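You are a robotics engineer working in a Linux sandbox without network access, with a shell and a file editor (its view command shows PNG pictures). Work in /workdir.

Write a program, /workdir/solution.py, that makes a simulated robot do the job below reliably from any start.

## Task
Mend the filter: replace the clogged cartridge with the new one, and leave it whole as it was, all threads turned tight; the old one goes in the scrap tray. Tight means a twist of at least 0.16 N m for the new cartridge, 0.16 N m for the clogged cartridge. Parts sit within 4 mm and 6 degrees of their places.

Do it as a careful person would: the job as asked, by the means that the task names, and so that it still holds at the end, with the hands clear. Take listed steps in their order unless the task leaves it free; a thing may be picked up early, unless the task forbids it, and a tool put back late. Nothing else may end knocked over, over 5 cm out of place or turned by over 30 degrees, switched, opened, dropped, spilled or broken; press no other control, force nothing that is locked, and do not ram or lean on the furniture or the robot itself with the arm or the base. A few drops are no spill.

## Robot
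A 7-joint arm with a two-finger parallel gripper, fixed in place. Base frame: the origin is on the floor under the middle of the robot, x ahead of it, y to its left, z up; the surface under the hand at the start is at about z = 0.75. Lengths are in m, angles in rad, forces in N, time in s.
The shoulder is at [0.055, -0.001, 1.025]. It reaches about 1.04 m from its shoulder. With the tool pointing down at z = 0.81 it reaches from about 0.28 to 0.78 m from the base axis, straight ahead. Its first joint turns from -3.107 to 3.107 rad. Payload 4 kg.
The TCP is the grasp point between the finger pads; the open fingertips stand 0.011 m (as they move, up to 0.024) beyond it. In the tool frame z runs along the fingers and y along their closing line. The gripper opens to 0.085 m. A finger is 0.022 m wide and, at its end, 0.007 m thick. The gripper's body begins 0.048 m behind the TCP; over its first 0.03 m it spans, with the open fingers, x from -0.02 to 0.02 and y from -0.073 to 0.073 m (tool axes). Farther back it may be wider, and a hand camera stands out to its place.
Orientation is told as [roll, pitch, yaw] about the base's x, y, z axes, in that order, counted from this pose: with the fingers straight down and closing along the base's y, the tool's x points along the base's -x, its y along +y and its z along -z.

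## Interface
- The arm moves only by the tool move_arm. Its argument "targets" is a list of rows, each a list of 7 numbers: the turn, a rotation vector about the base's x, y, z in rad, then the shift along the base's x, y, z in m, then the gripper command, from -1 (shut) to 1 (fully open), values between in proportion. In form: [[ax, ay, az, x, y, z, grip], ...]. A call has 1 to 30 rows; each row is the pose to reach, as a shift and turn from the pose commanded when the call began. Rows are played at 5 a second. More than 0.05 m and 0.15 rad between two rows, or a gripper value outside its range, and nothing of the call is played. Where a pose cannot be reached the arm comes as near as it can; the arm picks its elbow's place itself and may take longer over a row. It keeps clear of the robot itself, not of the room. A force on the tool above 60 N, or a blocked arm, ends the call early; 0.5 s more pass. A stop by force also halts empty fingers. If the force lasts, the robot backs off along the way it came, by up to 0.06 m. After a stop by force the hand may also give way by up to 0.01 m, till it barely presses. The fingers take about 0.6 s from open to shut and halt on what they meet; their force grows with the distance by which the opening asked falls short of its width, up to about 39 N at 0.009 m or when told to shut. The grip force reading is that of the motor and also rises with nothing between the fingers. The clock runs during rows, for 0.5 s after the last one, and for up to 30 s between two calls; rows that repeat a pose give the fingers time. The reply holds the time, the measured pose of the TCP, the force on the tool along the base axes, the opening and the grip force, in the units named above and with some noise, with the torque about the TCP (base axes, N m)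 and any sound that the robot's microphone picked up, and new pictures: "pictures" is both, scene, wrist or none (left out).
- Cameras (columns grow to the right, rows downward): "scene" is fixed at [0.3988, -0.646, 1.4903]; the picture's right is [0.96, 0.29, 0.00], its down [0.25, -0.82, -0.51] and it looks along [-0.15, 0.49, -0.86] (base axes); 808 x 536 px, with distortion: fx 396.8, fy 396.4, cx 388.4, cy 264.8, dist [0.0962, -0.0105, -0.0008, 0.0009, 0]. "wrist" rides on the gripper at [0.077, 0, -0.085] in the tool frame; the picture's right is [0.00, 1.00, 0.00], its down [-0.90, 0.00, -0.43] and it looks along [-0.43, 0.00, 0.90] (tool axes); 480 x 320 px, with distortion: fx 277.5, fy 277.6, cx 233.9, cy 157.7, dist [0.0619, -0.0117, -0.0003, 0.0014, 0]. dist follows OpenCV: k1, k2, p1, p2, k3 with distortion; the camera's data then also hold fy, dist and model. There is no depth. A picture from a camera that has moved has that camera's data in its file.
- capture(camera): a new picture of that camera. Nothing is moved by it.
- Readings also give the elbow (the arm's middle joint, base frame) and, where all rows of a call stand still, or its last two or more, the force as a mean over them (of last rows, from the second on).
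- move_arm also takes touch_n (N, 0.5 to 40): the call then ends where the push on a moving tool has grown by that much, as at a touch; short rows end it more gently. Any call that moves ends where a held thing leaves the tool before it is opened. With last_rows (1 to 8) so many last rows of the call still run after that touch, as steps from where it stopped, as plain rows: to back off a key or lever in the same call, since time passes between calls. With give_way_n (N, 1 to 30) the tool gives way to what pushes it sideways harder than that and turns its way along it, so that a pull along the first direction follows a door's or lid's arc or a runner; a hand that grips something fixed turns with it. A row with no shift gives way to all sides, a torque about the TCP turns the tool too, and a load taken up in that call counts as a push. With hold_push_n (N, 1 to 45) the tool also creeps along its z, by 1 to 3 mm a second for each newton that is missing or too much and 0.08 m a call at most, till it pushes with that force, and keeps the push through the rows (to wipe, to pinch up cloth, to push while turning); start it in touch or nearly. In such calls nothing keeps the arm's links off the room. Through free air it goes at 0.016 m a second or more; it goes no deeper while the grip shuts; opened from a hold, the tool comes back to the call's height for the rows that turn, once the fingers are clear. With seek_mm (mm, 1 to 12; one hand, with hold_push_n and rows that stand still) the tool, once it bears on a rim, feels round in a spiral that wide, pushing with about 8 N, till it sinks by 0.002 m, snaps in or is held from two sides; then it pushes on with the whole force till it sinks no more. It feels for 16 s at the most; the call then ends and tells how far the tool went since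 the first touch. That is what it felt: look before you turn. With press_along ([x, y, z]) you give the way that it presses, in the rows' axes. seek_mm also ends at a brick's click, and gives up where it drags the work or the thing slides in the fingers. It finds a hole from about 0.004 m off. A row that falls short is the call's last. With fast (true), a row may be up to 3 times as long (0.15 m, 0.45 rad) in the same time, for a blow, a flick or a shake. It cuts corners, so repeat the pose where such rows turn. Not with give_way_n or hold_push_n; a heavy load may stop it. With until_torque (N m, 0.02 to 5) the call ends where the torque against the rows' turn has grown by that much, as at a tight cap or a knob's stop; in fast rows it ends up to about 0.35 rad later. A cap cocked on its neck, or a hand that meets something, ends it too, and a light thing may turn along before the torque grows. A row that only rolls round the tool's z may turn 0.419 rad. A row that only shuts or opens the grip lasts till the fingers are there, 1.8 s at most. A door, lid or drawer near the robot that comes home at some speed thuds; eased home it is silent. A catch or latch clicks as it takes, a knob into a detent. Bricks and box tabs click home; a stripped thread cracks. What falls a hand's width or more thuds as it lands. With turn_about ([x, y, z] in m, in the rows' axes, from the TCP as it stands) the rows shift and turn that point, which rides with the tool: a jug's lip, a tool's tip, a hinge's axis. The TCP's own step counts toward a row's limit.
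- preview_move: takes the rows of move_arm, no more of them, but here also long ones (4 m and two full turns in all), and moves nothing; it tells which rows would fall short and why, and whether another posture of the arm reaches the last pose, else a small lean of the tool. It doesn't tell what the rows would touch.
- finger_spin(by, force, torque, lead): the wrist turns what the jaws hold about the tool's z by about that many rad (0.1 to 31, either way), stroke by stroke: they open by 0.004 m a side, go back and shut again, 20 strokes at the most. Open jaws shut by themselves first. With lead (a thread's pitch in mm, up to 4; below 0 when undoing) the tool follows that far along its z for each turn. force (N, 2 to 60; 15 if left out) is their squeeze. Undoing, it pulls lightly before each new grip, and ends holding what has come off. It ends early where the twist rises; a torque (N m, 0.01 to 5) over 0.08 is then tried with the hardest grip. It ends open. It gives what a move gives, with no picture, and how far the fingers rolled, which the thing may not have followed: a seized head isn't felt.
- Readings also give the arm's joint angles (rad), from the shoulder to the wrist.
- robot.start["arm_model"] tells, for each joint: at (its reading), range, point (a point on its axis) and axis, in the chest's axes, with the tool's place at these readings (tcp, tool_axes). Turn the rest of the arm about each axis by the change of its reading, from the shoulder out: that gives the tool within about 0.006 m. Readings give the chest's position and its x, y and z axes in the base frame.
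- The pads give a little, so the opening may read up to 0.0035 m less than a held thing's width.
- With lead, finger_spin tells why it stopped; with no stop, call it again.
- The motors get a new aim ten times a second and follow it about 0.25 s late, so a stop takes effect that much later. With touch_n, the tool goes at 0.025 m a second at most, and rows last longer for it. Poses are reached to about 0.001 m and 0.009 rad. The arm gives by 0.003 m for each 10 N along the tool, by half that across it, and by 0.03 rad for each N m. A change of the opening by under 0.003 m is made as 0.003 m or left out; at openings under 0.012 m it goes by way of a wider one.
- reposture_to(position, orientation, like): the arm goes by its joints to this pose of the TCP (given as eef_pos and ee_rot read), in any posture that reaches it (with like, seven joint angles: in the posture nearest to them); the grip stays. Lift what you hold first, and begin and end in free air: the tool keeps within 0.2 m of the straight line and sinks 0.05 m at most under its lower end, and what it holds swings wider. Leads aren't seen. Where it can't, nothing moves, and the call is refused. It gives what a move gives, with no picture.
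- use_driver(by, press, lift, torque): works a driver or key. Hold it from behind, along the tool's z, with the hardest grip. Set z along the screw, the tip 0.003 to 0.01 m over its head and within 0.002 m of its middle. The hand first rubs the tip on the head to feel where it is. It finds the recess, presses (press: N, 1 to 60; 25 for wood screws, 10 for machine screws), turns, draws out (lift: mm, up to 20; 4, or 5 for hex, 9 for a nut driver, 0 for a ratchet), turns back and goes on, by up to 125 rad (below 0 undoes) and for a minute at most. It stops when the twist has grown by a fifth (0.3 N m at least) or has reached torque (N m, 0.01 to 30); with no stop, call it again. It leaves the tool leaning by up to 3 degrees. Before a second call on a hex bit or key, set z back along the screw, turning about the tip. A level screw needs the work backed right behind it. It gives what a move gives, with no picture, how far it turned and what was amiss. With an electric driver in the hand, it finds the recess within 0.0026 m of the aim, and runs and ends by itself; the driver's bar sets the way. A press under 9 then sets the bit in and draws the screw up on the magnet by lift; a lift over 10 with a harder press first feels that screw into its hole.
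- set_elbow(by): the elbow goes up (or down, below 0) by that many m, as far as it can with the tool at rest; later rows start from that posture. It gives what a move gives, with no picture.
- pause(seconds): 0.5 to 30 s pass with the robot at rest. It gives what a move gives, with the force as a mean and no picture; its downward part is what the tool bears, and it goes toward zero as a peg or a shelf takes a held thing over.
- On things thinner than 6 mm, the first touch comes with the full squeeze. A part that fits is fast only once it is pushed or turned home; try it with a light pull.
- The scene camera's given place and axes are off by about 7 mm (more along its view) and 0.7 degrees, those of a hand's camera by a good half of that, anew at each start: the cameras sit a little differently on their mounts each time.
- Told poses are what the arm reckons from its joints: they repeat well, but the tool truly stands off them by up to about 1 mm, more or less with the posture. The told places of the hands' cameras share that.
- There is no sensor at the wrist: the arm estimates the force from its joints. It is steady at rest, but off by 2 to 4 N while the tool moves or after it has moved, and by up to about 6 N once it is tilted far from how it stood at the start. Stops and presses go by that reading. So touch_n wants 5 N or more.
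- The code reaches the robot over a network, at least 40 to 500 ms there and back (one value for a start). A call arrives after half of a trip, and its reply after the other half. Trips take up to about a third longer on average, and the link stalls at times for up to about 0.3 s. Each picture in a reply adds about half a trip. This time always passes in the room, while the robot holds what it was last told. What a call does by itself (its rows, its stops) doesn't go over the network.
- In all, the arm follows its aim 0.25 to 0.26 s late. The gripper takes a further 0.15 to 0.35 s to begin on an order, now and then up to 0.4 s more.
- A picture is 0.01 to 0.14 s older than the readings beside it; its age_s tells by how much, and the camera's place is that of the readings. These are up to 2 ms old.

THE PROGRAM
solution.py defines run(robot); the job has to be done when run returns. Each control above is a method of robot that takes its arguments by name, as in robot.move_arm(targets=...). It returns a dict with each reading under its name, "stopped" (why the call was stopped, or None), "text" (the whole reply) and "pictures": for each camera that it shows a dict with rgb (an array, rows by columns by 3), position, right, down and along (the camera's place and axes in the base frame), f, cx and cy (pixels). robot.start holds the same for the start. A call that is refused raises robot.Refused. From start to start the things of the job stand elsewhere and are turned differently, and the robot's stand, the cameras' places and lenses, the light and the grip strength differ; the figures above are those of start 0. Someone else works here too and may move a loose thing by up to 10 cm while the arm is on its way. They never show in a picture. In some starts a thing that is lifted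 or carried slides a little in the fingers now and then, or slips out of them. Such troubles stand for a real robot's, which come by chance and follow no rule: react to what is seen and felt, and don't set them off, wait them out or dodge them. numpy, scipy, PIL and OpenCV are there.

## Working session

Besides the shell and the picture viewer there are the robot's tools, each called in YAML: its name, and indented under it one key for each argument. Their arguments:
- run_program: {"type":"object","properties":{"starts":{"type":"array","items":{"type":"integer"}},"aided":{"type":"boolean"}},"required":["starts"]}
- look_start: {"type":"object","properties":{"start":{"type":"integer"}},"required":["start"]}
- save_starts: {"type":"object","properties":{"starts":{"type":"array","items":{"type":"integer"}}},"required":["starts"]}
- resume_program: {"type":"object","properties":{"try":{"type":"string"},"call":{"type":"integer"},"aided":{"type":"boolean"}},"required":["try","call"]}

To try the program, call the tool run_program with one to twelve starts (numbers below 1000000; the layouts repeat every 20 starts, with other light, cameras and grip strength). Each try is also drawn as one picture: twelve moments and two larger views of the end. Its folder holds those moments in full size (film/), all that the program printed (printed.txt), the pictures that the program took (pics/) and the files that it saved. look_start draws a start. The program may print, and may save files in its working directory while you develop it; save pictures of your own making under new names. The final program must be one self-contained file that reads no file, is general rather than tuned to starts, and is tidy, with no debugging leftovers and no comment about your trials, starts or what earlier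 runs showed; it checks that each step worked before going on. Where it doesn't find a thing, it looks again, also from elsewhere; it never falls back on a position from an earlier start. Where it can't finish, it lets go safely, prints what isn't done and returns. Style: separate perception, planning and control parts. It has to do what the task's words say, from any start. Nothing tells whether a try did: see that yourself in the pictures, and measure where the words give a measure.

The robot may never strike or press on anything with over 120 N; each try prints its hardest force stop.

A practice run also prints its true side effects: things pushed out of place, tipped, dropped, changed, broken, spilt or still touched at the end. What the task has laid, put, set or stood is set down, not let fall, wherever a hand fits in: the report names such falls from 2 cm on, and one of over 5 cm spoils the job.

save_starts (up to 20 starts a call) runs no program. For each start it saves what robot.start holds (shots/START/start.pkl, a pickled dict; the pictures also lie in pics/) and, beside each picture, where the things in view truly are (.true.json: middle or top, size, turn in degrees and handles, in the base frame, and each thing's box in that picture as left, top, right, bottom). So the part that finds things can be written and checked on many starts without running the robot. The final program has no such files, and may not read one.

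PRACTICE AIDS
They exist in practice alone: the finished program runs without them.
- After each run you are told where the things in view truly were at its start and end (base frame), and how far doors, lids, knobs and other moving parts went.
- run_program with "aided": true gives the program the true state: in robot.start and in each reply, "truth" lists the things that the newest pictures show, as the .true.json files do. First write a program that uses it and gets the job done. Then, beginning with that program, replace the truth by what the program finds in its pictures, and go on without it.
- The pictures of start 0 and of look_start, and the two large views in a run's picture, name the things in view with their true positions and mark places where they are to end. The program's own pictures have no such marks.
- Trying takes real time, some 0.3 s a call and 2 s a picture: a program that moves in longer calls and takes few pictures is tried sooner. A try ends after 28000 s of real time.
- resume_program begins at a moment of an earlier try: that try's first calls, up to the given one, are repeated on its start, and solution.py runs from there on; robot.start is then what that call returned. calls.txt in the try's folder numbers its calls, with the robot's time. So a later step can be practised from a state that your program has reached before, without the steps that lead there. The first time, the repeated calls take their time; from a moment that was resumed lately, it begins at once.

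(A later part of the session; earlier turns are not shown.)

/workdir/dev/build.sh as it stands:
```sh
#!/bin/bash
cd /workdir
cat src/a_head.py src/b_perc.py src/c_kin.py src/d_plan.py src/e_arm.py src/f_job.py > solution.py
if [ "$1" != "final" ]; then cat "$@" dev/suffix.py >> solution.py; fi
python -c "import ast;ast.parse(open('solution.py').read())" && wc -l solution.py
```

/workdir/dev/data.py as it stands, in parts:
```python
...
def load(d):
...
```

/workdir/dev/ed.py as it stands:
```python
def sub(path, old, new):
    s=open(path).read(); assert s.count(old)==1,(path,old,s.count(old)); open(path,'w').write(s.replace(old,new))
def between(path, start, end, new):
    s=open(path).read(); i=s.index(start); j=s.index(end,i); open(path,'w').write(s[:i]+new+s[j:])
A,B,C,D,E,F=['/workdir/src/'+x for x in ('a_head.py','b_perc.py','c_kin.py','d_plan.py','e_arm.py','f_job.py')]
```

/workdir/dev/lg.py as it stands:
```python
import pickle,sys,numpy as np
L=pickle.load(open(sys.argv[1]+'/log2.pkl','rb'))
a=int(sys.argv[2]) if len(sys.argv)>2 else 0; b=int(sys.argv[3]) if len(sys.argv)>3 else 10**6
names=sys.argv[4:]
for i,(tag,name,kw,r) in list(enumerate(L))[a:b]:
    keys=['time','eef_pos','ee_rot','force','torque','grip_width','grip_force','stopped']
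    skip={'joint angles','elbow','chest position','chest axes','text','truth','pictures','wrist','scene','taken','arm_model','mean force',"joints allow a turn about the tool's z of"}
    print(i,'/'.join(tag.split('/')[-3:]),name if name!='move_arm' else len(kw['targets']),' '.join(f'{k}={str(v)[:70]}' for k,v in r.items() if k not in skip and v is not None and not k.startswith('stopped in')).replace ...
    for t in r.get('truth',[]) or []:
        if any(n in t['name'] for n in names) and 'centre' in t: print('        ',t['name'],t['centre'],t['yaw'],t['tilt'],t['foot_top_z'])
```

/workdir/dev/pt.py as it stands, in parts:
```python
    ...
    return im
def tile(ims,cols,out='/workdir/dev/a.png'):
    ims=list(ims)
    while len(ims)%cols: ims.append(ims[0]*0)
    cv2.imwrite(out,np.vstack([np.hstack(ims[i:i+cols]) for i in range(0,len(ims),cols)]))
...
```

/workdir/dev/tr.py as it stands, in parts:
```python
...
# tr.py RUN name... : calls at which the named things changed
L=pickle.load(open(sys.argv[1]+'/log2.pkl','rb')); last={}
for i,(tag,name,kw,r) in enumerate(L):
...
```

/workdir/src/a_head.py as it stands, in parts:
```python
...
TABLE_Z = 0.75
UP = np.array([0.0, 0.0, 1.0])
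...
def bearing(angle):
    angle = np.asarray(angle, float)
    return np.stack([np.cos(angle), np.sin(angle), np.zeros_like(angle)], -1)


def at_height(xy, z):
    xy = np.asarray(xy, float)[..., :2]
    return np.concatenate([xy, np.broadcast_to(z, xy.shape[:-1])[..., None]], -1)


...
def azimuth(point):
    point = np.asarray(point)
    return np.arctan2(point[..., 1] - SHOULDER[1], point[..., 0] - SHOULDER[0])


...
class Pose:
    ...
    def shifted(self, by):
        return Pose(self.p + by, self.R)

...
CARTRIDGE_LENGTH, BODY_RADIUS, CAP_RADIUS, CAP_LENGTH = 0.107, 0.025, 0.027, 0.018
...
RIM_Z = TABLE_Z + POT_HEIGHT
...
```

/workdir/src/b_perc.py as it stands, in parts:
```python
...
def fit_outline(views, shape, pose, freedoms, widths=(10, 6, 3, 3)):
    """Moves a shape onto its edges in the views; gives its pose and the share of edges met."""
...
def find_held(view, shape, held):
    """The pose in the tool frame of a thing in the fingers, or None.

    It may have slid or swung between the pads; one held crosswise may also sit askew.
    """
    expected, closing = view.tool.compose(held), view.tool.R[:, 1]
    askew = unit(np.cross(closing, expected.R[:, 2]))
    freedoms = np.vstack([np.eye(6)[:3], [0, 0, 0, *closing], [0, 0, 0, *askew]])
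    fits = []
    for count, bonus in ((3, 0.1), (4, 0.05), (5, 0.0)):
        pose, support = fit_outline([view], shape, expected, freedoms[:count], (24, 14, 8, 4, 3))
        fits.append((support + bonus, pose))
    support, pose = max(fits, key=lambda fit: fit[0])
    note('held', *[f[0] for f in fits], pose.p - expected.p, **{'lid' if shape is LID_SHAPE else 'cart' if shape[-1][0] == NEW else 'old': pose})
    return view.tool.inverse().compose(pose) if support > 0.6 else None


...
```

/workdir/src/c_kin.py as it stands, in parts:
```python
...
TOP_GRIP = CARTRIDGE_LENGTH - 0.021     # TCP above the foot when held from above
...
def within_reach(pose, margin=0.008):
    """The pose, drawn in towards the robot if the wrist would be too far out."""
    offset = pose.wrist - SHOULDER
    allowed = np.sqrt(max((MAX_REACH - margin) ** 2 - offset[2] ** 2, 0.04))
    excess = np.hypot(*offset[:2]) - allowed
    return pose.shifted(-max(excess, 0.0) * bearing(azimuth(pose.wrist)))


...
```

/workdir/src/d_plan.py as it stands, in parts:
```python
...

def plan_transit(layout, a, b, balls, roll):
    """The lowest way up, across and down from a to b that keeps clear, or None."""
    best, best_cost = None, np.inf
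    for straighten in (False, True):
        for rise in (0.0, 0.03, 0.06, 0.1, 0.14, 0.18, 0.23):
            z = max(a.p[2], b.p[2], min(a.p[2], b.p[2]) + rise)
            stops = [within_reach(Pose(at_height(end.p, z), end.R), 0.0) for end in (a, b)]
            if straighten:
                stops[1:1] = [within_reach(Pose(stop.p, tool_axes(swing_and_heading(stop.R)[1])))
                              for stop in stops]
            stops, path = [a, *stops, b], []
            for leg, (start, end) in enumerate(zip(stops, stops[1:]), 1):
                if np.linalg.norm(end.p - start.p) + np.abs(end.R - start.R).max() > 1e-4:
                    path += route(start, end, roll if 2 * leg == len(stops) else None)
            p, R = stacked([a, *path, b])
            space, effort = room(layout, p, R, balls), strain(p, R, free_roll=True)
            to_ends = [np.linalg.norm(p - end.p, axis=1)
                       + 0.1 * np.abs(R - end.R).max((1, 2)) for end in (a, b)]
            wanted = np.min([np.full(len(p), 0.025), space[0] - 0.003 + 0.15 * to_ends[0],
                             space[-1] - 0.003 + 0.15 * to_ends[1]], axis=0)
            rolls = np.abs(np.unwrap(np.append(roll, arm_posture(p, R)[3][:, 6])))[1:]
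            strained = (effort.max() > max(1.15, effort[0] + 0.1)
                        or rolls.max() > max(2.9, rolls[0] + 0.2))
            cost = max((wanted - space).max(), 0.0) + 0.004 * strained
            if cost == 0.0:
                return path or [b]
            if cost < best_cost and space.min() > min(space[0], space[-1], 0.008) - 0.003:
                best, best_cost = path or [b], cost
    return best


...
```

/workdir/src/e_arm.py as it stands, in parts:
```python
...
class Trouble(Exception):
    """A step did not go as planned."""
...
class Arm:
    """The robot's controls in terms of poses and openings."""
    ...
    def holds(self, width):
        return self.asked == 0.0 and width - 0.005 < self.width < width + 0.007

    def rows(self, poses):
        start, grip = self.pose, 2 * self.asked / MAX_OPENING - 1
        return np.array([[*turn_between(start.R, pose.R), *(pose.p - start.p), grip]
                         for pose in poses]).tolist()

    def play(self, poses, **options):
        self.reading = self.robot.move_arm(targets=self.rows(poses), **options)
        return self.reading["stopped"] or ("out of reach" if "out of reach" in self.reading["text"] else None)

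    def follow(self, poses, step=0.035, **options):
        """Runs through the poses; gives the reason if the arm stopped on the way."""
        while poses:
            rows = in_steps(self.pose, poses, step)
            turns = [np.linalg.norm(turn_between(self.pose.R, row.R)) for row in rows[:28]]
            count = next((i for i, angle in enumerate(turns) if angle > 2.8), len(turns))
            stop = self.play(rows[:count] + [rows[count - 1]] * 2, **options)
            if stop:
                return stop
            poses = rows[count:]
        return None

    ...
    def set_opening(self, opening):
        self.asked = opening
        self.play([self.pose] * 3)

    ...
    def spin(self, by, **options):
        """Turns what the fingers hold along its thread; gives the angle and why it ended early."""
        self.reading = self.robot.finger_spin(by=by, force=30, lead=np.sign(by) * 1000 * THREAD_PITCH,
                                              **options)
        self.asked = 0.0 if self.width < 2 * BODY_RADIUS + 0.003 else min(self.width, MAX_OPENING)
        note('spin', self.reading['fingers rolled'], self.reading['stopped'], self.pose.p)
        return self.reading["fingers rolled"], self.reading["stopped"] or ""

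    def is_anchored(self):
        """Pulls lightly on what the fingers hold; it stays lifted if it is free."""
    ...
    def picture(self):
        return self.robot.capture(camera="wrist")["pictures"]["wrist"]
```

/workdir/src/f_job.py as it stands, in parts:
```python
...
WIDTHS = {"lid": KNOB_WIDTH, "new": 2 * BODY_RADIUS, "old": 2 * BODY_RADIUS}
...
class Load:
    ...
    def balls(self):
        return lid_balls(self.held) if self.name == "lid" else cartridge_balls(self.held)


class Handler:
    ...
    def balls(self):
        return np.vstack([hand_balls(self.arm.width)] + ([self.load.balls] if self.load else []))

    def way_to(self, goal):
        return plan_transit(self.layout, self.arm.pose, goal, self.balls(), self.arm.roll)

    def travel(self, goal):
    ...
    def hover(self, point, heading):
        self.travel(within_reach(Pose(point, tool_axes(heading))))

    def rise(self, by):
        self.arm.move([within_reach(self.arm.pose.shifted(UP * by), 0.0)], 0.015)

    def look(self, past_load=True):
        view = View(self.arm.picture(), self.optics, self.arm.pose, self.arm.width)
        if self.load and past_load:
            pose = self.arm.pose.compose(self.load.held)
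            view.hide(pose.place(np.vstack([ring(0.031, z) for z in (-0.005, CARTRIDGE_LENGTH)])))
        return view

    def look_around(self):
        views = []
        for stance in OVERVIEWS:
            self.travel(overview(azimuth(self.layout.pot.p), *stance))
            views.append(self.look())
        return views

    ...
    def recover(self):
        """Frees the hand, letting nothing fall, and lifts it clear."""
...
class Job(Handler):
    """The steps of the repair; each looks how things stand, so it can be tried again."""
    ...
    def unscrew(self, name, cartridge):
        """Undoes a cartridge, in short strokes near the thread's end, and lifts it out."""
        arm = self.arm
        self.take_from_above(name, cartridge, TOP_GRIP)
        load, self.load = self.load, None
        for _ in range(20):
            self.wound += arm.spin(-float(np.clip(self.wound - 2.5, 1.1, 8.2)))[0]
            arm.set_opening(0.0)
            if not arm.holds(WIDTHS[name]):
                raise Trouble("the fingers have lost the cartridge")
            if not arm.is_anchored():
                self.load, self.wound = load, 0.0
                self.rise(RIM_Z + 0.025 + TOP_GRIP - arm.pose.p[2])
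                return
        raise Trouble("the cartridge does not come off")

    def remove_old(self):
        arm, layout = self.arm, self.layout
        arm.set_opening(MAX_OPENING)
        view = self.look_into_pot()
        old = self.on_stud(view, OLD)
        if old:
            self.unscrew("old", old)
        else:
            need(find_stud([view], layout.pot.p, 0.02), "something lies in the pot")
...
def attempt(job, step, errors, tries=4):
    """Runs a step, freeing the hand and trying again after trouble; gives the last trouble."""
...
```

```bash
cd /workdir && grep -H " held" runs/022_*/notes.txt | sed 's/runs.022_start//; s/.notes.txt//' | awk '{m=$3; if($4>m)m=$4; if($5>m)m=$5; print}' | grep -v lid_err | cut -c1-110
```

```text
60:24 held 1.03 0.981 0.949 [0.2,-0.6,-0.3] cart_err[-0.4,-0.8,0.1] tilt 92/92
60:26 held 0.645 0.672 0.552 [-9.5,1.5,-1.9] cart_err[-9.4,1.6,-0.6] tilt 90/92
60:40 held 0.971 0.951 0.912 [-1.0,-0.8,-3.3] cart_err[0.8,-2.0,-2.0] tilt 92/92
60:43 held 0.918 0.812 0.824 [1.4,-0.9,1.2] cart_err[2.0,0.1,-0.7] tilt 0/3
60:84 held 0.943 0.911 0.94 [-0.3,1.4,-5.9] old_err[-0.5,-0.1,-2.3] tilt 0/2
60:102 held 0.938 0.895 0.843 [-0.9,-1.7,-2.4] cart_err[0.7,-0.9,-1.3] tilt 0/0
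61:24 held 0.782 0.741 0.826 [-1.1,2.7,-2.8] cart_err[-2.4,-0.9,0.8] tilt 91/92
61:27 held 0.867 0.802 0.933 [0.7,-0.3,0.9] cart_err[-0.6,-2.0,1.0] tilt 3/3
61:68 held 1.05 1.01 0.933 [0.0,-0.8,-1.9] old_err[-0.5,-2.0,-1.1] tilt 0/1
61:85 TROUBLE the arm did not get where it was sent (stopped in row 5: the held thing left the tool; the comma
61:108 held 0.949 0.915 0.865 [-0.6,-1.5,-6.9] cart_err[-0.6,-1.1,-1.5] tilt 0/0
62:24 held 1.02 0.969 0.907 [-1.5,0.7,0.7] cart_err[0.1,-0.2,0.2] tilt 92/92
62:27 held 0.984 0.937 0.897 [-1.4,1.0,-5.4] cart_err[0.0,-0.2,-0.3] tilt 0/0
62:69 held 1.06 1.03 0.979 [-0.1,0.1,-3.0] old_err[-0.3,-0.0,-1.8] tilt 0/0
62:92 TROUBLE the arm did not get where it was sent (stopped in row 5: the held thing left the tool; the comma
62:115 held 0.76 0.703 0.693 [-0.4,-0.9,-1.3] cart_err[-0.7,-2.9,-0.8] tilt 92/92
62:118 held 0.597 0.935 0.873 [-1.6,0.0,-0.2] cart_err[-0.7,-2.6,-2.3] tilt 5/8
62:131 held 0.921 0.885 0.847 [-0.6,0.2,-1.6] cart_err[-0.5,0.5,-0.9] tilt 0/0
63:25 held 1.04 0.987 0.926 [-0.3,-0.9,-1.2] cart_err[-1.2,-1.2,-0.5] tilt 92/92
63:28 held 0.923 0.894 0.871 [-1.3,-0.9,-0.3] cart_err[-1.0,-1.5,0.0] tilt 0/0
63:70 held 1.06 1.01 0.963 [-0.3,-1.4,-4.0] old_err[-0.7,-1.0,-2.3] tilt 0/1
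63:88 held 0.917 0.915 0.838 [-0.1,-0.3,0.8] cart_err[-0.1,-0.4,0.4] tilt 0/0
64:27 held 1.1 1.05 1 [0.4,1.2,-1.4] cart_err[-0.1,2.3,-0.3] tilt 92/92
64:30 held 1.07 1 0.984 [1.1,1.2,0.0] cart_err[-0.3,-0.5,2.4] tilt 92/89
64:47 held 1.03 0.978 0.928 [2.5,5.1,-1.4] cart_err[0.1,1.0,-0.2] tilt 92/92
64:50 held 1.04 0.994 0.944 [-1.0,1.0,-8.5] cart_err[-1.6,-0.0,-0.5] tilt 0/1
64:87 TROUBLE the arm did not get where it was sent (stopped in row 9: the held thing left the tool; the comma
64:108 TROUBLE the arm did not get where it was sent (stopped in row 5: the held thing left the tool; the comm
64:129 held 1.09 1.04 0.986 [0.1,0.8,1.2] old_err[-0.0,1.4,-1.9] tilt 0/1
64:147 held 0.91 0.845 0.808 [-0.2,0.7,-1.5] cart_err[0.2,1.5,-2.0] tilt 0/1
65:24 held 1.02 0.95 0.808 [-0.9,0.3,-0.8] cart_err[0.5,1.8,0.3] tilt 92/92
65:27 held 1.1 1.05 1 [-0.5,2.4,-0.0] cart_err[-0.4,0.2,-0.1] tilt 92/92
65:38 held 0.676 0.72 0.646 [-2.3,-1.0,-1.9] cart_err[-2.2,-0.3,-0.6] tilt 91/92
65:41 held 0.835 0.941 0.88 [-1.1,2.4,-2.5] cart_err[-1.9,-0.1,-4.7] tilt 2/0
65:83 held 1.07 1.01 0.972 [0.2,-0.3,-2.9] old_err[0.4,0.3,-0.7] tilt 0/1
65:104 held 0.977 0.918 0.887 [-0.4,1.1,-1.4] cart_err[0.3,2.6,-0.7] tilt 0/1
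66:24 held 1.02 0.98 0.904 [1.5,-0.0,-0.1] cart_err[0.8,1.9,0.5] tilt 92/92
67:24 held 0.85 0.774 0.811 [-2.9,2.2,-1.0] cart_err[-2.7,2.2,0.2] tilt 92/92
67:27 held 0.638 0.698 0.919 [3.1,2.3,6.1] cart_err[-1.7,-0.7,-3.9] tilt 103/92
67:41 held 0.995 0.945 0.88 [0.4,1.9,0.9] cart_err[0.4,0.0,1.9] tilt 92/92
67:44 held 1.05 0.976 0.927 [0.8,-0.1,-0.8] cart_err[0.7,0.8,-0.9] tilt 0/1
67:85 held 0.95 0.89 0.85 [0.0,0.8,-2.9] old_err[-0.5,1.2,-2.8] tilt 0/1
67:103 held 1 0.94 0.879 [-0.2,0.3,-0.7] cart_err[0.4,1.0,-0.9] tilt 0/0
68:27 held 1.04 0.986 0.936 [-0.2,0.6,-1.1] cart_err[0.7,0.9,0.1] tilt 92/92
68:30 held 1.04 0.986 0.917 [-0.7,0.8,-0.2] cart_err[-0.5,1.3,0.4] tilt 0/0
68:71 held 1.06 1.01 0.973 [0.6,-0.1,-0.9] old_err[0.4,0.6,0.3] tilt 0/2
68:89 held 0.97 0.927 0.868 [-0.6,-0.1,-2.0] cart_err[0.5,1.5,-2.0] tilt 0/0
69:24 held 0.767 0.765 0.701 [-1.5,-0.7,-0.7] cart_err[-1.6,-0.8,-0.8] tilt 92/92
69:26 held 0.968 0.995 0.993 [0.6,0.1,0.3] cart_err[1.1,-0.6,-1.2] tilt 1/1
69:67 held 0.776 0.788 0.705 [1.2,-2.5,-2.8] old_err[1.5,0.1,4.2] tilt 2/1
69:86 held 0.965 0.924 0.872 [-0.2,-1.0,-1.2] cart_err[1.0,0.2,-1.3] tilt 0/0
70:24 held 1.05 0.985 0.935 [4.1,1.9,-2.1] cart_err[0.5,0.2,-1.0] tilt 92/92
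70:27 held 0.982 0.93 0.872 [-0.1,1.0,-0.6] cart_err[-1.0,-0.2,-0.1] tilt 0/0
70:69 held 1.08 1.03 0.982 [0.9,0.5,-5.4] old_err[1.0,1.5,-1.4] tilt 0/0
70:87 held 0.896 0.865 0.849 [0.1,0.7,0.2] cart_err[0.8,1.6,-0.9] tilt 0/0
71:24 held 1.03 0.976 0.915 [-0.7,1.5,-1.4] cart_err[0.7,1.7,-1.2] tilt 92/92
71:26 held 0.939 0.876 0.86 [-0.3,0.2,-0.2] cart_err[-0.3,1.4,0.4] tilt 0/1
71:69 held 0.953 0.897 0.955 [0.6,0.3,-4.9] old_err[0.7,2.0,-2.1] tilt 2/1
71:87 held 0.935 0.883 0.833 [0.2,1.0,-1.1] cart_err[0.7,1.4,-0.8] tilt 0/0
```

```bash
cd /workdir && cat > dev/pics.py <<'EOF'
import pickle,sys,numpy as np,cv2
# pics.py cols scale RUN:call ...
cols=int(sys.argv[1]); sc=float(sys.argv[2]); ims=[]; C={}
import glob
for a in sys.argv[3:]:
    d,i=a.split(':'); d=sorted(glob.glob('/workdir/runs/*'+d))[-1]
    if d not in C: C[d]=pickle.load(open(d+'/log2.pkl','rb'))
    r=C[d][int(i)][3]
    im=cv2.resize(cv2.imdecode(r['pictures']['wrist']['rgb'],1)[:,:,::-1],None,fx=sc,fy=sc,interpolation=cv2.INTER_CUBIC if sc>1 else cv2.INTER_AREA)
    cv2.putText(im,a,(4,14),0,0.45,(0,255,0),1); ims.append(im)
while len(ims)%cols: ims.append(ims[0]*0)
cv2.imwrite('/workdir/dev/a.png',np.vstack([np.hstack(ims[i:i+cols]) for i in range(0,len(ims),cols)]))
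EOF
python dev/pics.py 3 1 t67:27 t67:24 t60:26 t67:84 t65:38 t69:67
```

```text
(no output)
```

View /workdir/dev/a.png

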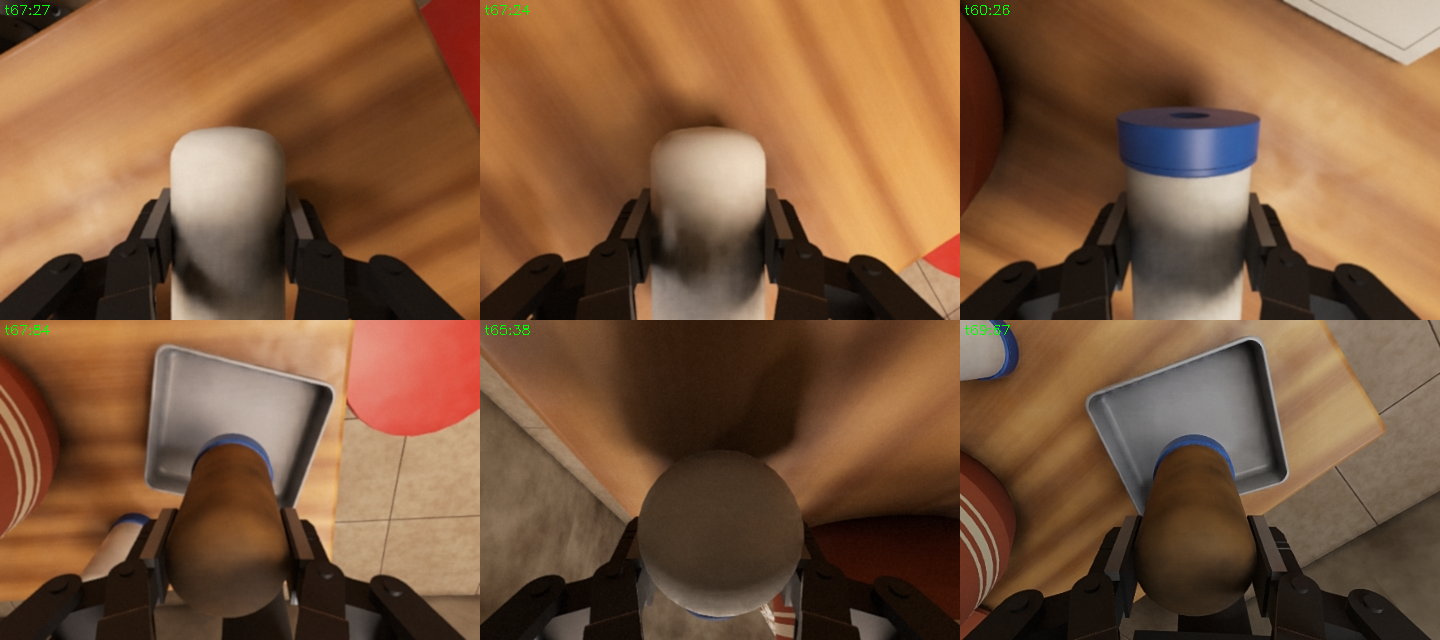

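```bash
cd /workdir && cat > dev/scan.py <<'EOF'
import pickle,sys,numpy as np,glob
# events: things that moved while not near the hand, slips, and slides in the hand
for d in sorted(sum([glob.glob('/workdir/runs/'+a+'*') for a in sys.argv[1:]],[])):
    L=pickle.load(open(d+'/log2.pkl','rb')); last={}; out=[]; tcp=None; w=0.085
    for i,(tag,name,kw,r) in enumerate(L):
        ptcp,pw=tcp,w
        if 'eef_pos' in r: tcp=np.array(r['eef_pos']); w=r['grip_width']
        slip=pw>0.03 and w<0.02 or 'left the tool' in (r.get('stopped') or '')
        for t in r.get('truth') or []:
            if 'centre' not in t or 'washer' in t['name']: continue
            c=np.array(t['centre']); n=t['name']
            if n in last and np.linalg.norm(c-last[n][0])>0.006:
                held=(pw<0.056 or w<0.056) and np.linalg.norm(last[n][0]-ptcp)<0.06
                if slip and held: out.append('%d SLIP %s from %s at tcp %s -> %s tilt %d'%(i,n[:7],last[n][0],np.round(tcp,3),c,t['tilt']))
                elif not held and (last[n][1]>=i-3 or np.linalg.norm(c-tcp)>0.06): out.append('%d MOVED %s %s -> %s tilt %d (%s) tcp %s -> %s'%(i,n[:14],last[n][0],c,t['tilt'],'/'.join(tag.split('/')[-3:]),np.round(ptcp,2),np.round(tcp,2)))
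            last[n]=(c,i)
    if out: print(d.split('/')[-1]); print('\n'.join('   '+o for o in out))
EOF
python dev/scan.py 021 022 018 017
```

```text
022_start61
   85 SLIP new car from [ 0.281 -0.392  0.818] at tcp [ 0.281 -0.392  0.954] -> [ 0.282 -0.384  0.803] tilt 0
022_start62
   80 MOVED new cartridge [ 0.456 -0.314  0.803] -> [ 0.401 -0.374  0.804] tilt 1 (pick_up/travel/move) tcp [ 0.6 -0.2  1. ] -> [ 0.46 -0.31  0.91]
   92 SLIP new car from [ 0.401 -0.375  0.818] at tcp [ 0.402 -0.374  0.994] -> [ 0.426 -0.29   0.776] tilt 92
   93 MOVED new cartridge [ 0.426 -0.29   0.776] -> [ 0.439 -0.292  0.776] tilt 92 (attempt/recover/set_opening) tcp [ 0.4  -0.37  0.99] -> [ 0.4  -0.37  0.99]
022_start64
   18 MOVED new cartridge [ 0.183 -0.764  0.776] -> [ 0.116 -0.793  0.777] tilt 93 (pick_up/travel/move) tcp [ 0.23 -0.53  1.01] -> [ 0.15 -0.72  0.85]
   87 SLIP clogged from [ 0.246 -0.522  0.842] at tcp [ 0.245 -0.523  0.987] -> [ 0.247 -0.523  0.83 ] tilt 0
   108 SLIP clogged from [ 0.246 -0.521  0.842] at tcp [ 0.246 -0.521  0.936] -> [ 0.246 -0.521  0.83 ] tilt 0
022_start65
   94 MOVED new cartridge [ 0.543 -0.405  0.803] -> [ 0.548 -0.484  0.804] tilt 0 (pick_up/travel/move) tcp [ 0.38 -0.49  1.  ] -> [ 0.54 -0.4   0.91]
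   95 MOVED new cartridge [ 0.548 -0.484  0.804] -> [ 0.549 -0.491  0.803] tilt 0 (take_upright/pick_up/look) tcp [ 0.54 -0.4   0.91] -> [ 0.54 -0.4   0.91]
022_start66
   25 SLIP new car from [ 0.207 -0.663  0.79 ] at tcp [ 0.205 -0.639  0.824] -> [ 0.216 -0.643  0.775] tilt 92
022_start68
   18 MOVED new cartridge [ 0.176 -0.59   0.776] -> [ 0.289 -0.555  0.776] tilt 92 (pick_up/travel/move) tcp [ 0.27 -0.38  1.01] -> [ 0.23 -0.57  0.84]
```

```bash
cd /workdir && python - <<'EOF'
import sys; sys.path.insert(0,'dev')
from ed import *
sub(B,"""    for count, bonus in ((3, 0.1), (4, 0.05), (5, 0.0)):
        pose, support = fit_outline([view], shape, expected, freedoms[:count], (24, 14, 8, 4, 3))
""","""    narrow, wide = (8, 4, 3), (24, 14, 8, 4, 3)
    for count, widths, bonus in ((3, narrow, 0.12), (3, wide, 0.1), (4, wide, 0.05), (5, wide, 0.0)):
        pose, support = fit_outline([view], shape, expected, freedoms[:count], widths)
""")
sub(D,"def plan_transit(layout, a, b, balls, roll):","def plan_transit(layout, a, b, balls, roll, lowest):")
sub(D,"""            z = max(a.p[2], b.p[2], min(a.p[2], b.p[2]) + rise)
            stops = [within_reach(Pose(at_height(end.p, z), end.R), 0.0) for end in (a, b)]
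""","""            z = max(min(a.p[2], b.p[2]), lowest) + rise
            stops = [within_reach(Pose(at_height(end.p, max(z, end.p[2])), end.R), 0.0)
                     for end in (a, b)]
""")
sub(D,"""            strained = (effort.max() > max(1.15, effort[0] + 0.1)
                        or rolls.max() > max(2.9, rolls[0] + 0.2))
            cost = max((wanted - space).max(), 0.0) + 0.004 * strained
""","""            overdone = max(effort.max() - max(1.05, effort[0] + 0.1),
                           rolls.max() - max(2.9, rolls[0] + 0.2), 0.0)
            cost = max((wanted - space).max(), 0.0) + 0.03 * overdone
""")
sub(F,"""        return plan_transit(self.layout, self.arm.pose, goal, self.balls(), self.arm.roll)
""","""        lowest = TABLE_Z if self.load else TABLE_Z + CARTRIDGE_LENGTH + 0.04
        return plan_transit(self.layout, self.arm.pose, goal, self.balls(), self.arm.roll, lowest)
""")
between(E,"    def play(self","    def follow(",'''    def play(self, poses, **options):
        """Plays one call's rows; gives the reason if it did not end as it should."""
        width = self.width
        self.reading = self.robot.move_arm(targets=self.rows(poses), **options)
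        if self.asked == 0.0 and self.width < width - 0.008:
            return "the held thing left the tool"
        return self.reading["stopped"] or "out of reach" * ("out of reach" in self.reading["text"])

''')
between(F,"        for _ in range(20):\n            self.wound +=","    def remove_old(",'''        for _ in range(20):
            if not arm.holds(WIDTHS[name]):
                raise Trouble("the fingers have lost the cartridge")
            if not arm.is_anchored():
                self.load, self.wound = load, 0.0
                self.rise(RIM_Z + 0.025 + TOP_GRIP - arm.pose.p[2])
                return
            self.wound += arm.spin(-float(np.clip(self.wound - 2.5, 1.1, 8.2)))[0]
            arm.set_opening(0.0)
        raise Trouble("the cartridge does not come off")

''')
EOF
dev/build.sh /dev/null
```

```text
1704 solution.py
```

run_program:
  starts: [72,73,74,75,76,77,78,79,66,64,81,80]
  aided: true

```text
start 72: the program ran to its end; ended at 512 s after 134 calls; force stops 0; side effects: none; picture: runs/023_start72/film.png
truly, at the start (base frame, m): clay filter pot middle [0.37, -0.506, 0.82], turned -158.0 degrees; clay filter lid middle [0.37, -0.506, 0.908], turned -158.0 degrees; new cartridge middle [0.255, -0.706, 0.776], turned -122.0 degrees
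truly, at the end (base frame, m): clay filter pot middle [0.37, -0.506, 0.82], turned -165.0 degrees; clay filter lid middle [0.37, -0.506, 0.908], turned -158.0 degrees; clogged cartridge middle [0.079, -0.534, 0.807], turned 39.0 degrees; scrap tray top [0.077, -0.538, 0.754], turned -132.0 degrees; leaflet middle [0.636, -0.642, 0.883], turned -127.0 degrees; scrap tray middle [0.077, -0.538, 0.767], turned -132.0 degrees
Done.

start 73: the program ran to its end; ended at 501 s after 134 calls; force stops 0; side effects: none; picture: runs/023_start73/film.png
truly, at the start (base frame, m): clay filter pot middle [0.343, -0.446, 0.82], turned -112.0 degrees; clay filter lid middle [0.343, -0.446, 0.908], turned -112.0 degrees; new cartridge middle [0.228, -0.682, 0.776], turned 0.0 degrees; scrap tray top [0.107, -0.554, 0.754], turned -112.0 degrees
truly, at the end (base frame, m): clay filter pot middle [0.343, -0.445, 0.82], turned -112.0 degrees; clay filter lid middle [0.344, -0.446, 0.908], turned -111.0 degrees; clogged cartridge middle [0.105, -0.554, 0.807], turned 103.0 degrees; scrap tray top [0.107, -0.554, 0.754], turned -112.0 degrees; leaflet middle [0.595, -0.585, 0.883], turned -137.0 degrees; scrap tray middle [0.107, -0.554, 0.767], turned -112.0 degrees
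TROUBLE 108 the arm did not get where it was sent (the held thing left the tool)
Done.

start 74: the program ran to its end; ended at 536 s after 149 calls; force stops 0; side effects: none; picture: runs/023_start74/film.png
truly, at the start (base frame, m): clay filter pot middle [0.546, 0.413, 0.82], turned -81.0 degrees; clay filter lid middle [0.546, 0.413, 0.908], turned -81.0 degrees; new cartridge middle [0.879, 0.306, 0.776], turned -25.0 degrees; scrap tray top [0.696, 0.177, 0.754], turned -140.0 degrees
truly, at the end (base frame, m): clay filter pot middle [0.545, 0.413, 0.82], turned -82.0 degrees; clay filter lid middle [0.546, 0.414, 0.908], turned -83.0 degrees; clogged cartridge middle [0.695, 0.179, 0.807], turned -63.0 degrees; scrap tray top [0.696, 0.177, 0.754], turned -140.0 degrees; scrap tray middle [0.696, 0.177, 0.767], turned -140.0 degrees; leaflet middle [0.822, 0.645, 0.883], turned -41.0 degrees
TROUBLE 83 the arm did not get where it was sent (the held thing left the tool)
Done.

start 75: the program ran to its end; ended at 488 s after 138 calls; force stops 0; side effects: none; picture: runs/023_start75/film.png
truly, at the start (base frame, m): clay filter pot middle [0.269, -0.51, 0.82], turned -169.0 degrees; clay filter lid middle [0.269, -0.51, 0.908], turned -169.0 degrees; new cartridge middle [0.133, -0.748, 0.776], turned 53.0 degrees; scrap tray top [-0.004, -0.595, 0.754], turned -122.0 degrees; scrap tray middle [-0.004, -0.595, 0.767], turned -122.0 degrees
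truly, at the end (base frame, m): clay filter pot middle [0.269, -0.51, 0.82], turned -170.0 degrees; clay filter lid middle [0.269, -0.51, 0.908], turned -173.0 degrees; clogged cartridge middle [-0.003, -0.591, 0.807], turned 42.0 degrees; scrap tray top [-0.004, -0.595, 0.754], turned -122.0 degrees; leaflet middle [0.52, -0.628, 0.883], turned -136.0 degrees; scrap tray middle [-0.004, -0.595, 0.767], turned -122.0 degrees
TROUBLE 86 the arm did not get where it was sent (the held thing left the tool)
Done.

start 76: the program ran to its end; ended at 468 s after 116 calls; force stops 0; side effects: none; picture: runs/023_start76/film.png
truly, at the start (base frame, m): clay filter pot middle [0.423, -0.416, 0.82], turned 173.0 degrees; clay filter lid middle [0.423, -0.416, 0.908], turned 173.0 degrees; new cartridge middle [0.271, -0.778, 0.776], turned 70.0 degrees; scrap tray top [0.216, -0.608, 0.754], turned -172.0 degrees
truly, at the end (base frame, m): clay filter pot middle [0.423, -0.416, 0.82], turned 171.0 degrees; clay filter lid middle [0.424, -0.417, 0.908], turned 173.0 degrees; clogged cartridge middle [0.217, -0.604, 0.807], turned 28.0 degrees; scrap tray top [0.216, -0.608, 0.754], turned -172.0 degrees; scrap tray middle [0.216, -0.608, 0.767], turned -172.0 degrees; leaflet middle [0.553, -0.749, 0.883], turned -137.0 degrees
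Done.

start 77: the program ran to its end; ended at 468 s after 117 calls; force stops 0; side effects: none; picture: runs/023_start77/film.png
truly, at the start (base frame, m): clay filter pot middle [0.494, -0.093, 0.82], turned -40.0 degrees; clay filter lid middle [0.494, -0.093, 0.908], turned -40.0 degrees; new cartridge middle [0.53, -0.324, 0.776], turned 169.0 degrees; scrap tray top [0.342, -0.455, 0.754], turned -88.0 degrees
truly, at the end (base frame, m): clay filter pot middle [0.493, -0.094, 0.82], turned -40.0 degrees; clay filter lid middle [0.494, -0.094, 0.908], turned -40.0 degrees; clogged cartridge middle [0.341, -0.452, 0.807], turned 156.0 degrees; leaflet middle [0.757, -0.246, 0.883], turned -89.0 degrees
Done.

start 78: the program ran to its end; ended at 479 s after 116 calls; force stops 0; side effects: none; picture: runs/023_start78/film.png
truly, at the start (base frame, m): clay filter pot middle [0.41, -0.504, 0.82], turned -158.0 degrees; clay filter lid middle [0.41, -0.504, 0.908], turned -158.0 degrees; new cartridge middle [0.314, -0.759, 0.776], turned 9.0 degrees; scrap tray top [0.195, -0.635, 0.754], turned -150.0 degrees; scrap tray middle [0.195, -0.635, 0.767], turned -150.0 degrees
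truly, at the end (base frame, m): clay filter lid middle [0.41, -0.503, 0.908], turned -160.0 degrees; clogged cartridge middle [0.196, -0.634, 0.807], turned 56.0 degrees; scrap tray top [0.195, -0.635, 0.754], turned -150.0 degrees; leaflet middle [0.61, -0.744, 0.883], turned -126.0 degrees; scrap tray middle [0.195, -0.635, 0.767], turned -150.0 degrees
Done.

start 79: the program ran to its end; ended at 485 s after 116 calls; force stops 0; side effects: none; picture: runs/023_start79/film.png
truly, at the start (base frame, m): clay filter pot middle [0.309, -0.432, 0.82], turned -129.0 degrees; clay filter lid middle [0.309, -0.432, 0.908], turned -129.0 degrees; new cartridge middle [0.191, -0.769, 0.776], turned 151.0 degrees; scrap tray top [0.118, -0.56, 0.754], turned 158.0 degrees; scrap tray middle [0.118, -0.56, 0.767], turned 158.0 degrees
truly, at the end (base frame, m): clay filter pot middle [0.31, -0.432, 0.82], turned -130.0 degrees; clay filter lid middle [0.309, -0.432, 0.908], turned -129.0 degrees; clogged cartridge middle [0.131, -0.552, 0.807], turned 89.0 degrees; scrap tray middle [0.118, -0.56, 0.767], turned 158.0 degrees; leaflet middle [0.61, -0.658, 0.883], turned -136.0 degrees
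Done.

start 66: the program ran to its end; ended at 481 s after 130 calls; force stops 0; side effects: none; picture: runs/023_start66/film.png
truly, at the start (base frame, m): clay filter pot middle [0.371, -0.398, 0.82], turned -149.0 degrees; clay filter lid middle [0.371, -0.398, 0.908], turned -149.0 degrees; new cartridge middle [0.206, -0.663, 0.776], turned -85.0 degrees; scrap tray top [0.069, -0.487, 0.754], turned -160.0 degrees
truly, at the end (base frame, m): clay filter pot middle [0.371, -0.398, 0.82], turned -149.0 degrees; clay filter lid middle [0.371, -0.397, 0.908], turned -149.0 degrees; clogged cartridge middle [0.073, -0.486, 0.807], turned 48.0 degrees; scrap tray top [0.069, -0.488, 0.754], turned -160.0 degrees; leaflet middle [0.526, -0.649, 0.883], turned -133.0 degrees; scrap tray middle [0.069, -0.488, 0.767], turned -160.0 degrees
Done.

start 64: the program ran to its end; ended at 479 s after 131 calls; force stops 0; side effects: none; picture: runs/023_start64/film.png
truly, at the start (base frame, m): clay filter pot middle [0.247, -0.523, 0.82], turned 161.0 degrees; clay filter lid middle [0.247, -0.523, 0.908], turned 161.0 degrees; new cartridge middle [0.183, -0.764, 0.776], turned 103.0 degrees; scrap tray top [0.006, -0.622, 0.754], turned -134.0 degrees; leaflet middle [0.532, -0.661, 0.883], turned -139.0 degrees
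truly, at the end (base frame, m): clay filter pot middle [0.247, -0.521, 0.82], turned 160.0 degrees; clay filter lid middle [0.245, -0.523, 0.908], turned 164.0 degrees; clogged cartridge middle [0.008, -0.62, 0.807], turned 22.0 degrees; scrap tray top [0.006, -0.623, 0.754], turned -134.0 degrees; leaflet middle [0.532, -0.661, 0.883], turned -139.0 degrees; scrap tray middle [0.006, -0.623, 0.767], turned -134.0 degrees
TROUBLE 84 something is in the way of the fingers
Done.

start 81: the program ran to its end; ended at 477 s after 117 calls; force stops 0; side effects: none; picture: runs/023_start81/film.png
truly, at the start (base frame, m): clay filter pot middle [0.421, -0.49, 0.82], turned -142.0 degrees; clay filter lid middle [0.421, -0.49, 0.908], turned -142.0 degrees; new cartridge middle [0.279, -0.831, 0.776], turned -179.0 degrees; scrap tray top [0.189, -0.548, 0.754], turned -141.0 degrees; scrap tray middle [0.189, -0.548, 0.767], turned -141.0 degrees
truly, at the end (base frame, m): clay filter pot middle [0.422, -0.49, 0.82], turned -152.0 degrees; clay filter lid middle [0.421, -0.49, 0.908], turned -142.0 degrees; clogged cartridge middle [0.191, -0.548, 0.807], turned 58.0 degrees; scrap tray top [0.189, -0.548, 0.754], turned -141.0 degrees; scrap tray middle [0.189, -0.548, 0.767], turned -141.0 degrees; leaflet middle [0.682, -0.706, 0.883], turned -128.0 degrees
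Done.

start 80: the program ran to its end; ended at 506 s after 132 calls; force stops 0; side effects: none; picture: runs/023_start80/film.png
truly, at the start (base frame, m): clay filter pot middle [0.302, -0.512, 0.82], turned -135.0 degrees; clay filter lid middle [0.302, -0.512, 0.908], turned -135.0 degrees; new cartridge middle [0.133, -0.656, 0.776], turned 54.0 degrees; scrap tray top [0.032, -0.588, 0.754], turned -134.0 degrees; scrap tray middle [0.032, -0.588, 0.767], turned -134.0 degrees
truly, at the end (base frame, m): clay filter pot middle [0.301, -0.511, 0.82], turned -135.0 degrees; clay filter lid middle [0.301, -0.512, 0.908], turned -135.0 degrees; clogged cartridge middle [0.035, -0.584, 0.807], turned 81.0 degrees; scrap tray top [0.032, -0.588, 0.754], turned -134.0 degrees; leaflet middle [0.454, -0.703, 0.883], turned -130.0 degrees; scrap tray middle [0.032, -0.588, 0.767], turned -134.0 degrees
Done.
```

```bash
cd /workdir; python dev/scan.py 023; python dev/lg.py runs/023_start64 78 90 "new cart" | cut -c1-200; grep -E "^(7[6-9]|8[0-9]|9[0-5]) " runs/023_start64/notes.txt; grep -H "tray " runs/023_start79/notes.txt
```

```text
023_start64
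   82 MOVED new cartridge [ 0.229 -0.342  0.803] -> [ 0.287 -0.315  0.803] tilt 0 (pick_up/take/move) tcp [ 0.23 -0.34  0.91] -> [ 0.23 -0.34  0.88]
023_start74
   83 SLIP clogged from [0.545 0.413 0.842] at tcp [0.545 0.413 0.949] -> [0.545 0.413 0.83 ] tilt 0
023_start75
   86 SLIP new car from [ 0.449 -0.447  0.818] at tcp [ 0.452 -0.448  0.971] -> [ 0.45  -0.438  0.803] tilt 0
78 fit_new/look_into_pot/look capture 
         new cartridge [0.229, -0.342, 0.803] 44.0 0 [0.75, 0.857]
79 take_upright/pick_up/set_opening 3 time=286.6 p=[0.2467,-0.5221,1.0054] r=[-0.003,-0.004,1.918] f=[-1.7,-0.1,0.2] t=[-0.15,-0.22,-0.02] gwidth=0.0848 gf=0.1
         new cartridge [0.229, -0.342, 0.803] 44.0 0 [0.75, 0.857]
80 pick_up/travel/move 9 time=289.1 p=[0.2274,-0.3416,0.9108] r=[0.002,-0.004,2.342] f=[-2.0,-1.6,-0.1] t=[0.23,-0.26,0.07] gwidth=0.0848 gf=0.1
         new cartridge [0.229, -0.342, 0.803] 44.0 0 [0.75, 0.857]
81 take_upright/pick_up/look capture 
         new cartridge [0.229, -0.342, 0.803] 44.0 0 [0.75, 0.857]
82 pick_up/take/move 5 time=291.3 p=[0.2292,-0.3403,0.876] r=[0.004,0.003,2.343] f=[-0.5,0.0,-0.5] t=[-0.09,-0.11,0.18] gwidth=0.0848 gf=0.1
         new cartridge [0.287, -0.315, 0.803] 45.0 0 [0.75, 0.857]
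83 pick_up/take/feel_towards 13 stopped=stopped in row 6: the f on the tool changed by as much as was aske time=293.0 p=[0.2293,-0.3406,0.8654] r=[0.0,0.003,2.342] f=[-2.2,0.2,0.7] t=[-0.02,-0.16,-0.0
         new cartridge [0.287, -0.315, 0.803] 46.0 0 [0.75, 0.857]
84 pick_up/take/feel_towards 10 stopped=stopped in row 2: the f on the tool changed by as much as was aske time=294.2 p=[0.2295,-0.3406,0.8651] r=[-0.007,0.007,2.344] f=[-0.8,0.3,0.1] t=[0.08,-0.02,0.
         new cartridge [0.287, -0.315, 0.803] 46.0 0 [0.75, 0.857]
85 attempt/recover/set_opening 3 time=295.4 p=[0.2295,-0.3405,0.8652] r=[-0.007,0.007,2.344] f=[-1.1,0.2,-0.1] t=[0.09,-0.03,0.16] gwidth=0.0848 gf=0.1
         new cartridge [0.287, -0.315, 0.803] 46.0 0 [0.75, 0.857]
86 attempt/recover 6 time=297.3 p=[0.2297,-0.3415,0.915] r=[-0.005,0.007,2.344] f=[-2.0,-1.2,-0.6] t=[0.23,-0.29,-0.05] gwidth=0.0848 gf=0.1
         new cartridge [0.287, -0.315, 0.803] 46.0 0 [0.75, 0.857]
87 recover/rise/move 6 time=299.1 p=[0.2294,-0.3409,0.9698] r=[-0.005,0.007,2.344] f=[-2.0,-0.1,-0.9] t=[0.15,-0.2,0.02] gwidth=0.0848 gf=0.0
         new cartridge [0.287, -0.315, 0.803] 46.0 0 [0.75, 0.857]
88 attempt/fit_new/set_opening 3 time=300.4 p=[0.2294,-0.3408,0.9697] r=[-0.005,0.007,2.344] f=[-2.0,-0.2,-0.9] t=[0.16,-0.22,0.0] gwidth=0.0848 gf=0.1
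         new cartridge [0.287, -0.315, 0.803] 46.0 0 [0.75, 0.857]
89 hover/travel/move 9 time=302.9 p=[0.2464,-0.5212,1.0051] r=[0.0,-0.007,1.918] f=[-0.9,0.4,-1.4] t=[0.03,-0.14,0.09] gwidth=0.0848 gf=0.0
         new cartridge [0.287, -0.315, 0.803] 46.0 0 [0.75, 0.857]
78 round 0.959 pot_err[0.6,0.8]
78 cartridge 0
78 stud 0.991 1 0.999 pot_err[0.7,0.2]
81 cartridge 1.44 cart_err[0.4,0.8,0.5] tilt 0/0
84 take 0.0291
84 TROUBLE something is in the way of the fingers
90 round 0.932 pot_err[0.6,0.7]
90 cartridge 0
90 stud 0.999 1 0.996 pot_err[0.7,-0.1]
93 cartridge 1.46 cart_err[-0.2,-0.6,0.5] tilt 0/0
runs/023_start79/notes.txt:16 tray 0.758 tray_err[0.9,0.1]
runs/023_start79/notes.txt:68 tray 0.755 tray_err[13.7,7.8]
```

```bash
cd /workdir && python dev/lg.py runs/023_start73 103 120 "lid" | cut -c1-200 | sed 's/ t=\[[^]]*\]//'; grep -E "^(10[0-9]|1[1-3][0-9]) " runs/023_start73/notes.txt
```

```text
103 hover/travel/move 12 time=444.4 p=[0.3811,-0.2148,0.8919] r=[0.0,-0.004,2.316] f=[-1.9,0.2,0.8] gwidth=0.0852 gf=0.1
         clay filter lid [0.382, -0.215, 0.776] -112.0 0 [0.75, 0.803]
104 close_filter/take_lid/look capture 
         clay filter lid [0.382, -0.215, 0.776] -112.0 0 [0.75, 0.803]
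105 take_from_above/take/move 6 time=446.4 p=[0.3812,-0.2155,0.8419] r=[0.004,0.003,2.318] f=[-0.8,-1.5,-0.4] gwidth=0.0852 gf=0.0
         clay filter lid [0.382, -0.215, 0.776] -112.0 0 [0.75, 0.803]
106 take_from_above/take/feel_towards 12 time=449.5 p=[0.3813,-0.2149,0.8018] r=[0.004,0.003,2.318] f=[-0.5,-0.4,0.4] gwidth=0.0852 gf=0.1
         clay filter lid [0.382, -0.215, 0.776] -112.0 0 [0.75, 0.803]
107 take_from_above/take/set_opening 3 time=451.5 p=[0.3814,-0.2155,0.8019] r=[-0.003,-0.002,2.318] f=[-2.7,-1.3,0.4] gwidth=0.0356 gf=28.8
         clay filter lid [0.383, -0.216, 0.776] -112.0 0 [0.75, 0.803]
108 take_lid/rise/move 4 stopped=stopped in row 4: the held thing left the tool; the commanded pose is  time=453.0 p=[0.3813,-0.2148,0.8273] r=[-0.005,-0.004,2.32] f=[-1.1,-0.6,0.0] t=[0.02,-0.11,0.01
         clay filter lid [0.383, -0.216, 0.776] -111.0 0 [0.75, 0.803]
109 attempt/recover/set_opening 3 time=455.0 p=[0.3812,-0.215,0.8275] r=[-0.005,-0.002,2.32] f=[-1.3,-0.4,0.1] gwidth=0.0724 gf=0.0
         clay filter lid [0.383, -0.216, 0.776] -111.0 0 [0.75, 0.803]
110 attempt/recover 6 time=456.9 p=[0.3811,-0.2154,0.8771] r=[-0.005,-0.002,2.32] f=[-1.6,0.1,-1.3] gwidth=0.0724 gf=0.1
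         clay filter lid [0.383, -0.216, 0.776] -111.0 0 [0.75, 0.803]
111 recover/rise/move 9 time=459.3 p=[0.3809,-0.2149,0.9701] r=[-0.005,-0.002,2.32] f=[-0.3,-0.9,-0.2] gwidth=0.0724 gf=0.1
         clay filter lid [0.383, -0.216, 0.776] -111.0 0 [0.75, 0.803]
112 close_filter/take_lid/set_opening 3 time=460.9 p=[0.3809,-0.2149,0.9701] r=[-0.005,-0.002,2.32] f=[-0.4,-1.0,-0.2] gwidth=0.0852 gf=0.0
         clay filter lid [0.383, -0.216, 0.776] -111.0 0 [0.75, 0.803]
113 look_around/travel/move 12 time=463.9 p=[0.2514,-0.3042,1.2222] r=[0.0,0.395,2.143] f=[0.6,-0.2,-0.1] gwidth=0.0852 gf=0.0
         clay filter lid [0.383, -0.216, 0.776] -111.0 0 [0.75, 0.803]
114 take_lid/look_around/look capture 
         clay filter lid [0.383, -0.216, 0.776] -111.0 0 [0.75, 0.803]
115 look_around/travel/move 9 time=466.6 p=[0.4565,-0.2859,1.218] r=[0.003,0.49,2.524] f=[-2.5,-1.1,0.2] gwidth=0.0852 gf=0.1
         clay filter lid [0.383, -0.216, 0.776] -111.0 0 [0.75, 0.803]
116 take_lid/look_around/look capture 
         clay filter lid [0.383, -0.216, 0.776] -111.0 0 [0.75, 0.803]
117 look_around/travel/move 9 time=469.2 p=[0.353,-0.4628,1.2151] r=[-0.007,0.752,2.144] f=[-2.3,-1.2,-0.7] gwidth=0.0852 gf=0.0
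         clay filter lid [0.383, -0.216, 0.776] -111.0 0 [0.75, 0.803]
118 take_lid/look_around/look capture 
         clay filter lid [0.383, -0.216, 0.776] -111.0 0 [0.75, 0.803]
119 look_around/travel/move 11 time=472.3 p=[0.1199,-0.5299,1.217] r=[-0.001,0.598,1.693] f=[-0.4,-1.1,-0.8] gwidth=0.0852 gf=0.0
         clay filter lid [0.383, -0.216, 0.776] -111.0 0 [0.75, 0.803]
101 round 0.904 pot_err[-1.2,-0.2]
101 cartridge 1.42 cart_err[-1.3,-0.9,-0.5] tilt 0/0
104 round 1 lid_err[-0.8,-0.1]
106 take 0.000291
108 TROUBLE the arm did not get where it was sent (the held thing left the tool)
120 covered [0.0,0.0,0.0,0.0,0.0,0.0,0.0,0.0]
120 round 0.967 lid_err[-1.3,-0.4]
122 round 0.995 lid_err[-1.2,-0.4]
124 take 0.00069
128 held 1.12 1.1 1.05 1 [-0.9,0.0,0.6] lid_err[-0.9,0.2]
130 down -0.000277
134 covered [1000.0,1000.0,1000.0,1000.0,1000.0,1000.0,1000.0,1000.0]
134 round 1 lid_err[-1.2,0.5]
134 final [1.0,-0.4,132.0]
```

```bash
cd /workdir && cat > dev/inject.py <<'EOF'

# ---- development only: deliberate drops
import sys, zlib
SCENARIOS = __SCEN__
STOP_AFTER = __STOP__
_play = Arm.play
INJ = {}
def _stack():
    f, names = sys._getframe(2), []
    while f:
        names.append(f.f_code.co_name); f = f.f_back
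    return names
class Finished(Exception): pass
def play(self, poses, **options):
    if not INJ:
        rng = np.random.default_rng(zlib.crc32(np.asarray(self.robot.start['pictures']['scene']['rgb']).tobytes()))
        INJ.update(rng=rng, todo=SCENARIOS[rng.integers(len(SCENARIOS))])
    rng, todo, st = INJ['rng'], INJ['todo'], _stack()
    wanted = {'old_lift': ['unscrew', 'rise'], 'old_carry': ['remove_old', 'hover'], 'new_carry': ['lower_over_stud', 'hover'],
              'new_down': ['lower_over_stud', 'move'], 'lid_off': ['open_filter', 'set_down'], 'lid_on': ['close_filter', 'travel'],
              'side': ['stand_up', 'set_down']}.get(todo)
    if wanted and all(w in st for w in wanted) and not (todo == 'new_down' and 'hover' in st) and self.asked == 0.0 and self.width > 0.03 and len(poses) > 4:
        INJ['todo'] = None
        k = int(rng.integers(2, len(poses) - 1))
        if todo == 'lid_off': k = min(k, int(rng.integers(1, 7)))
        off = bearing(rng.uniform(0, 7)) * rng.uniform(0.002, 0.02) if todo in ('old_lift', 'new_down') else np.zeros(3)
        if todo == 'old_lift': poses = [p.shifted(off * (i + 1) / k) for i, p in enumerate(poses[:k])]
        if todo == 'new_down': poses = poses[:k] + [poses[k - 1].shifted(off)]; k += 1
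        rows = self.rows(poses[:k] + [poses[k - 1]] * 4)
        for r in rows[k:]: r[6] = 0.6
        self.reading = self.robot.move_arm(targets=rows)
        _play(self, [self.pose.shifted(UP * 0.03)] * 3)
        _play(self, [self.pose] * 3)
        print('INJECT', todo, CALLS[0], np.round(poses[k - 1].p, 3), np.round(off, 3))
        if STOP_AFTER: raise Finished()
        return 'the held thing left the tool'
    return _play(self, poses, **options)
Arm.play = play
if STOP_AFTER:
    def run(robot):
        job = Job(robot)
        try:
            for step in (job.survey, job.stand_up, job.open_filter, job.remove_old, job.fit_new, job.close_filter):
                attempt(job, step, (Trouble,), 3)
        except Finished:
            job.recover()
            pot = job.layout.pot
            for roll in (0.0, 2.0, -2.0):
                job.hover(at_height(pot.p, RIM_Z + 0.115) + 0.03 * bearing(azimuth(pot.p) + np.pi + roll), azimuth(pot.p) + np.pi + roll); job.look()
            job.look_around()
            for n, t in TRUTH.items():
                if 'cartridge' in n and 'washer' not in n or 'lid' in n: print(n, np.round(np.array(t['centre']) - pot.p, 3), t['tilt'], t['foot_top_z'])
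EOF
cat > dev/binj.sh <<'EOF'
#!/bin/bash
cd /workdir
sed "s/__SCEN__/$1/; s/__STOP__/$2/" dev/inject.py > dev/_inj.py
dev/build.sh dev/_inj.py
EOF
chmod +x dev/binj.sh; dev/binj.sh "['old_lift']" True
```

```text
1756 solution.py
```

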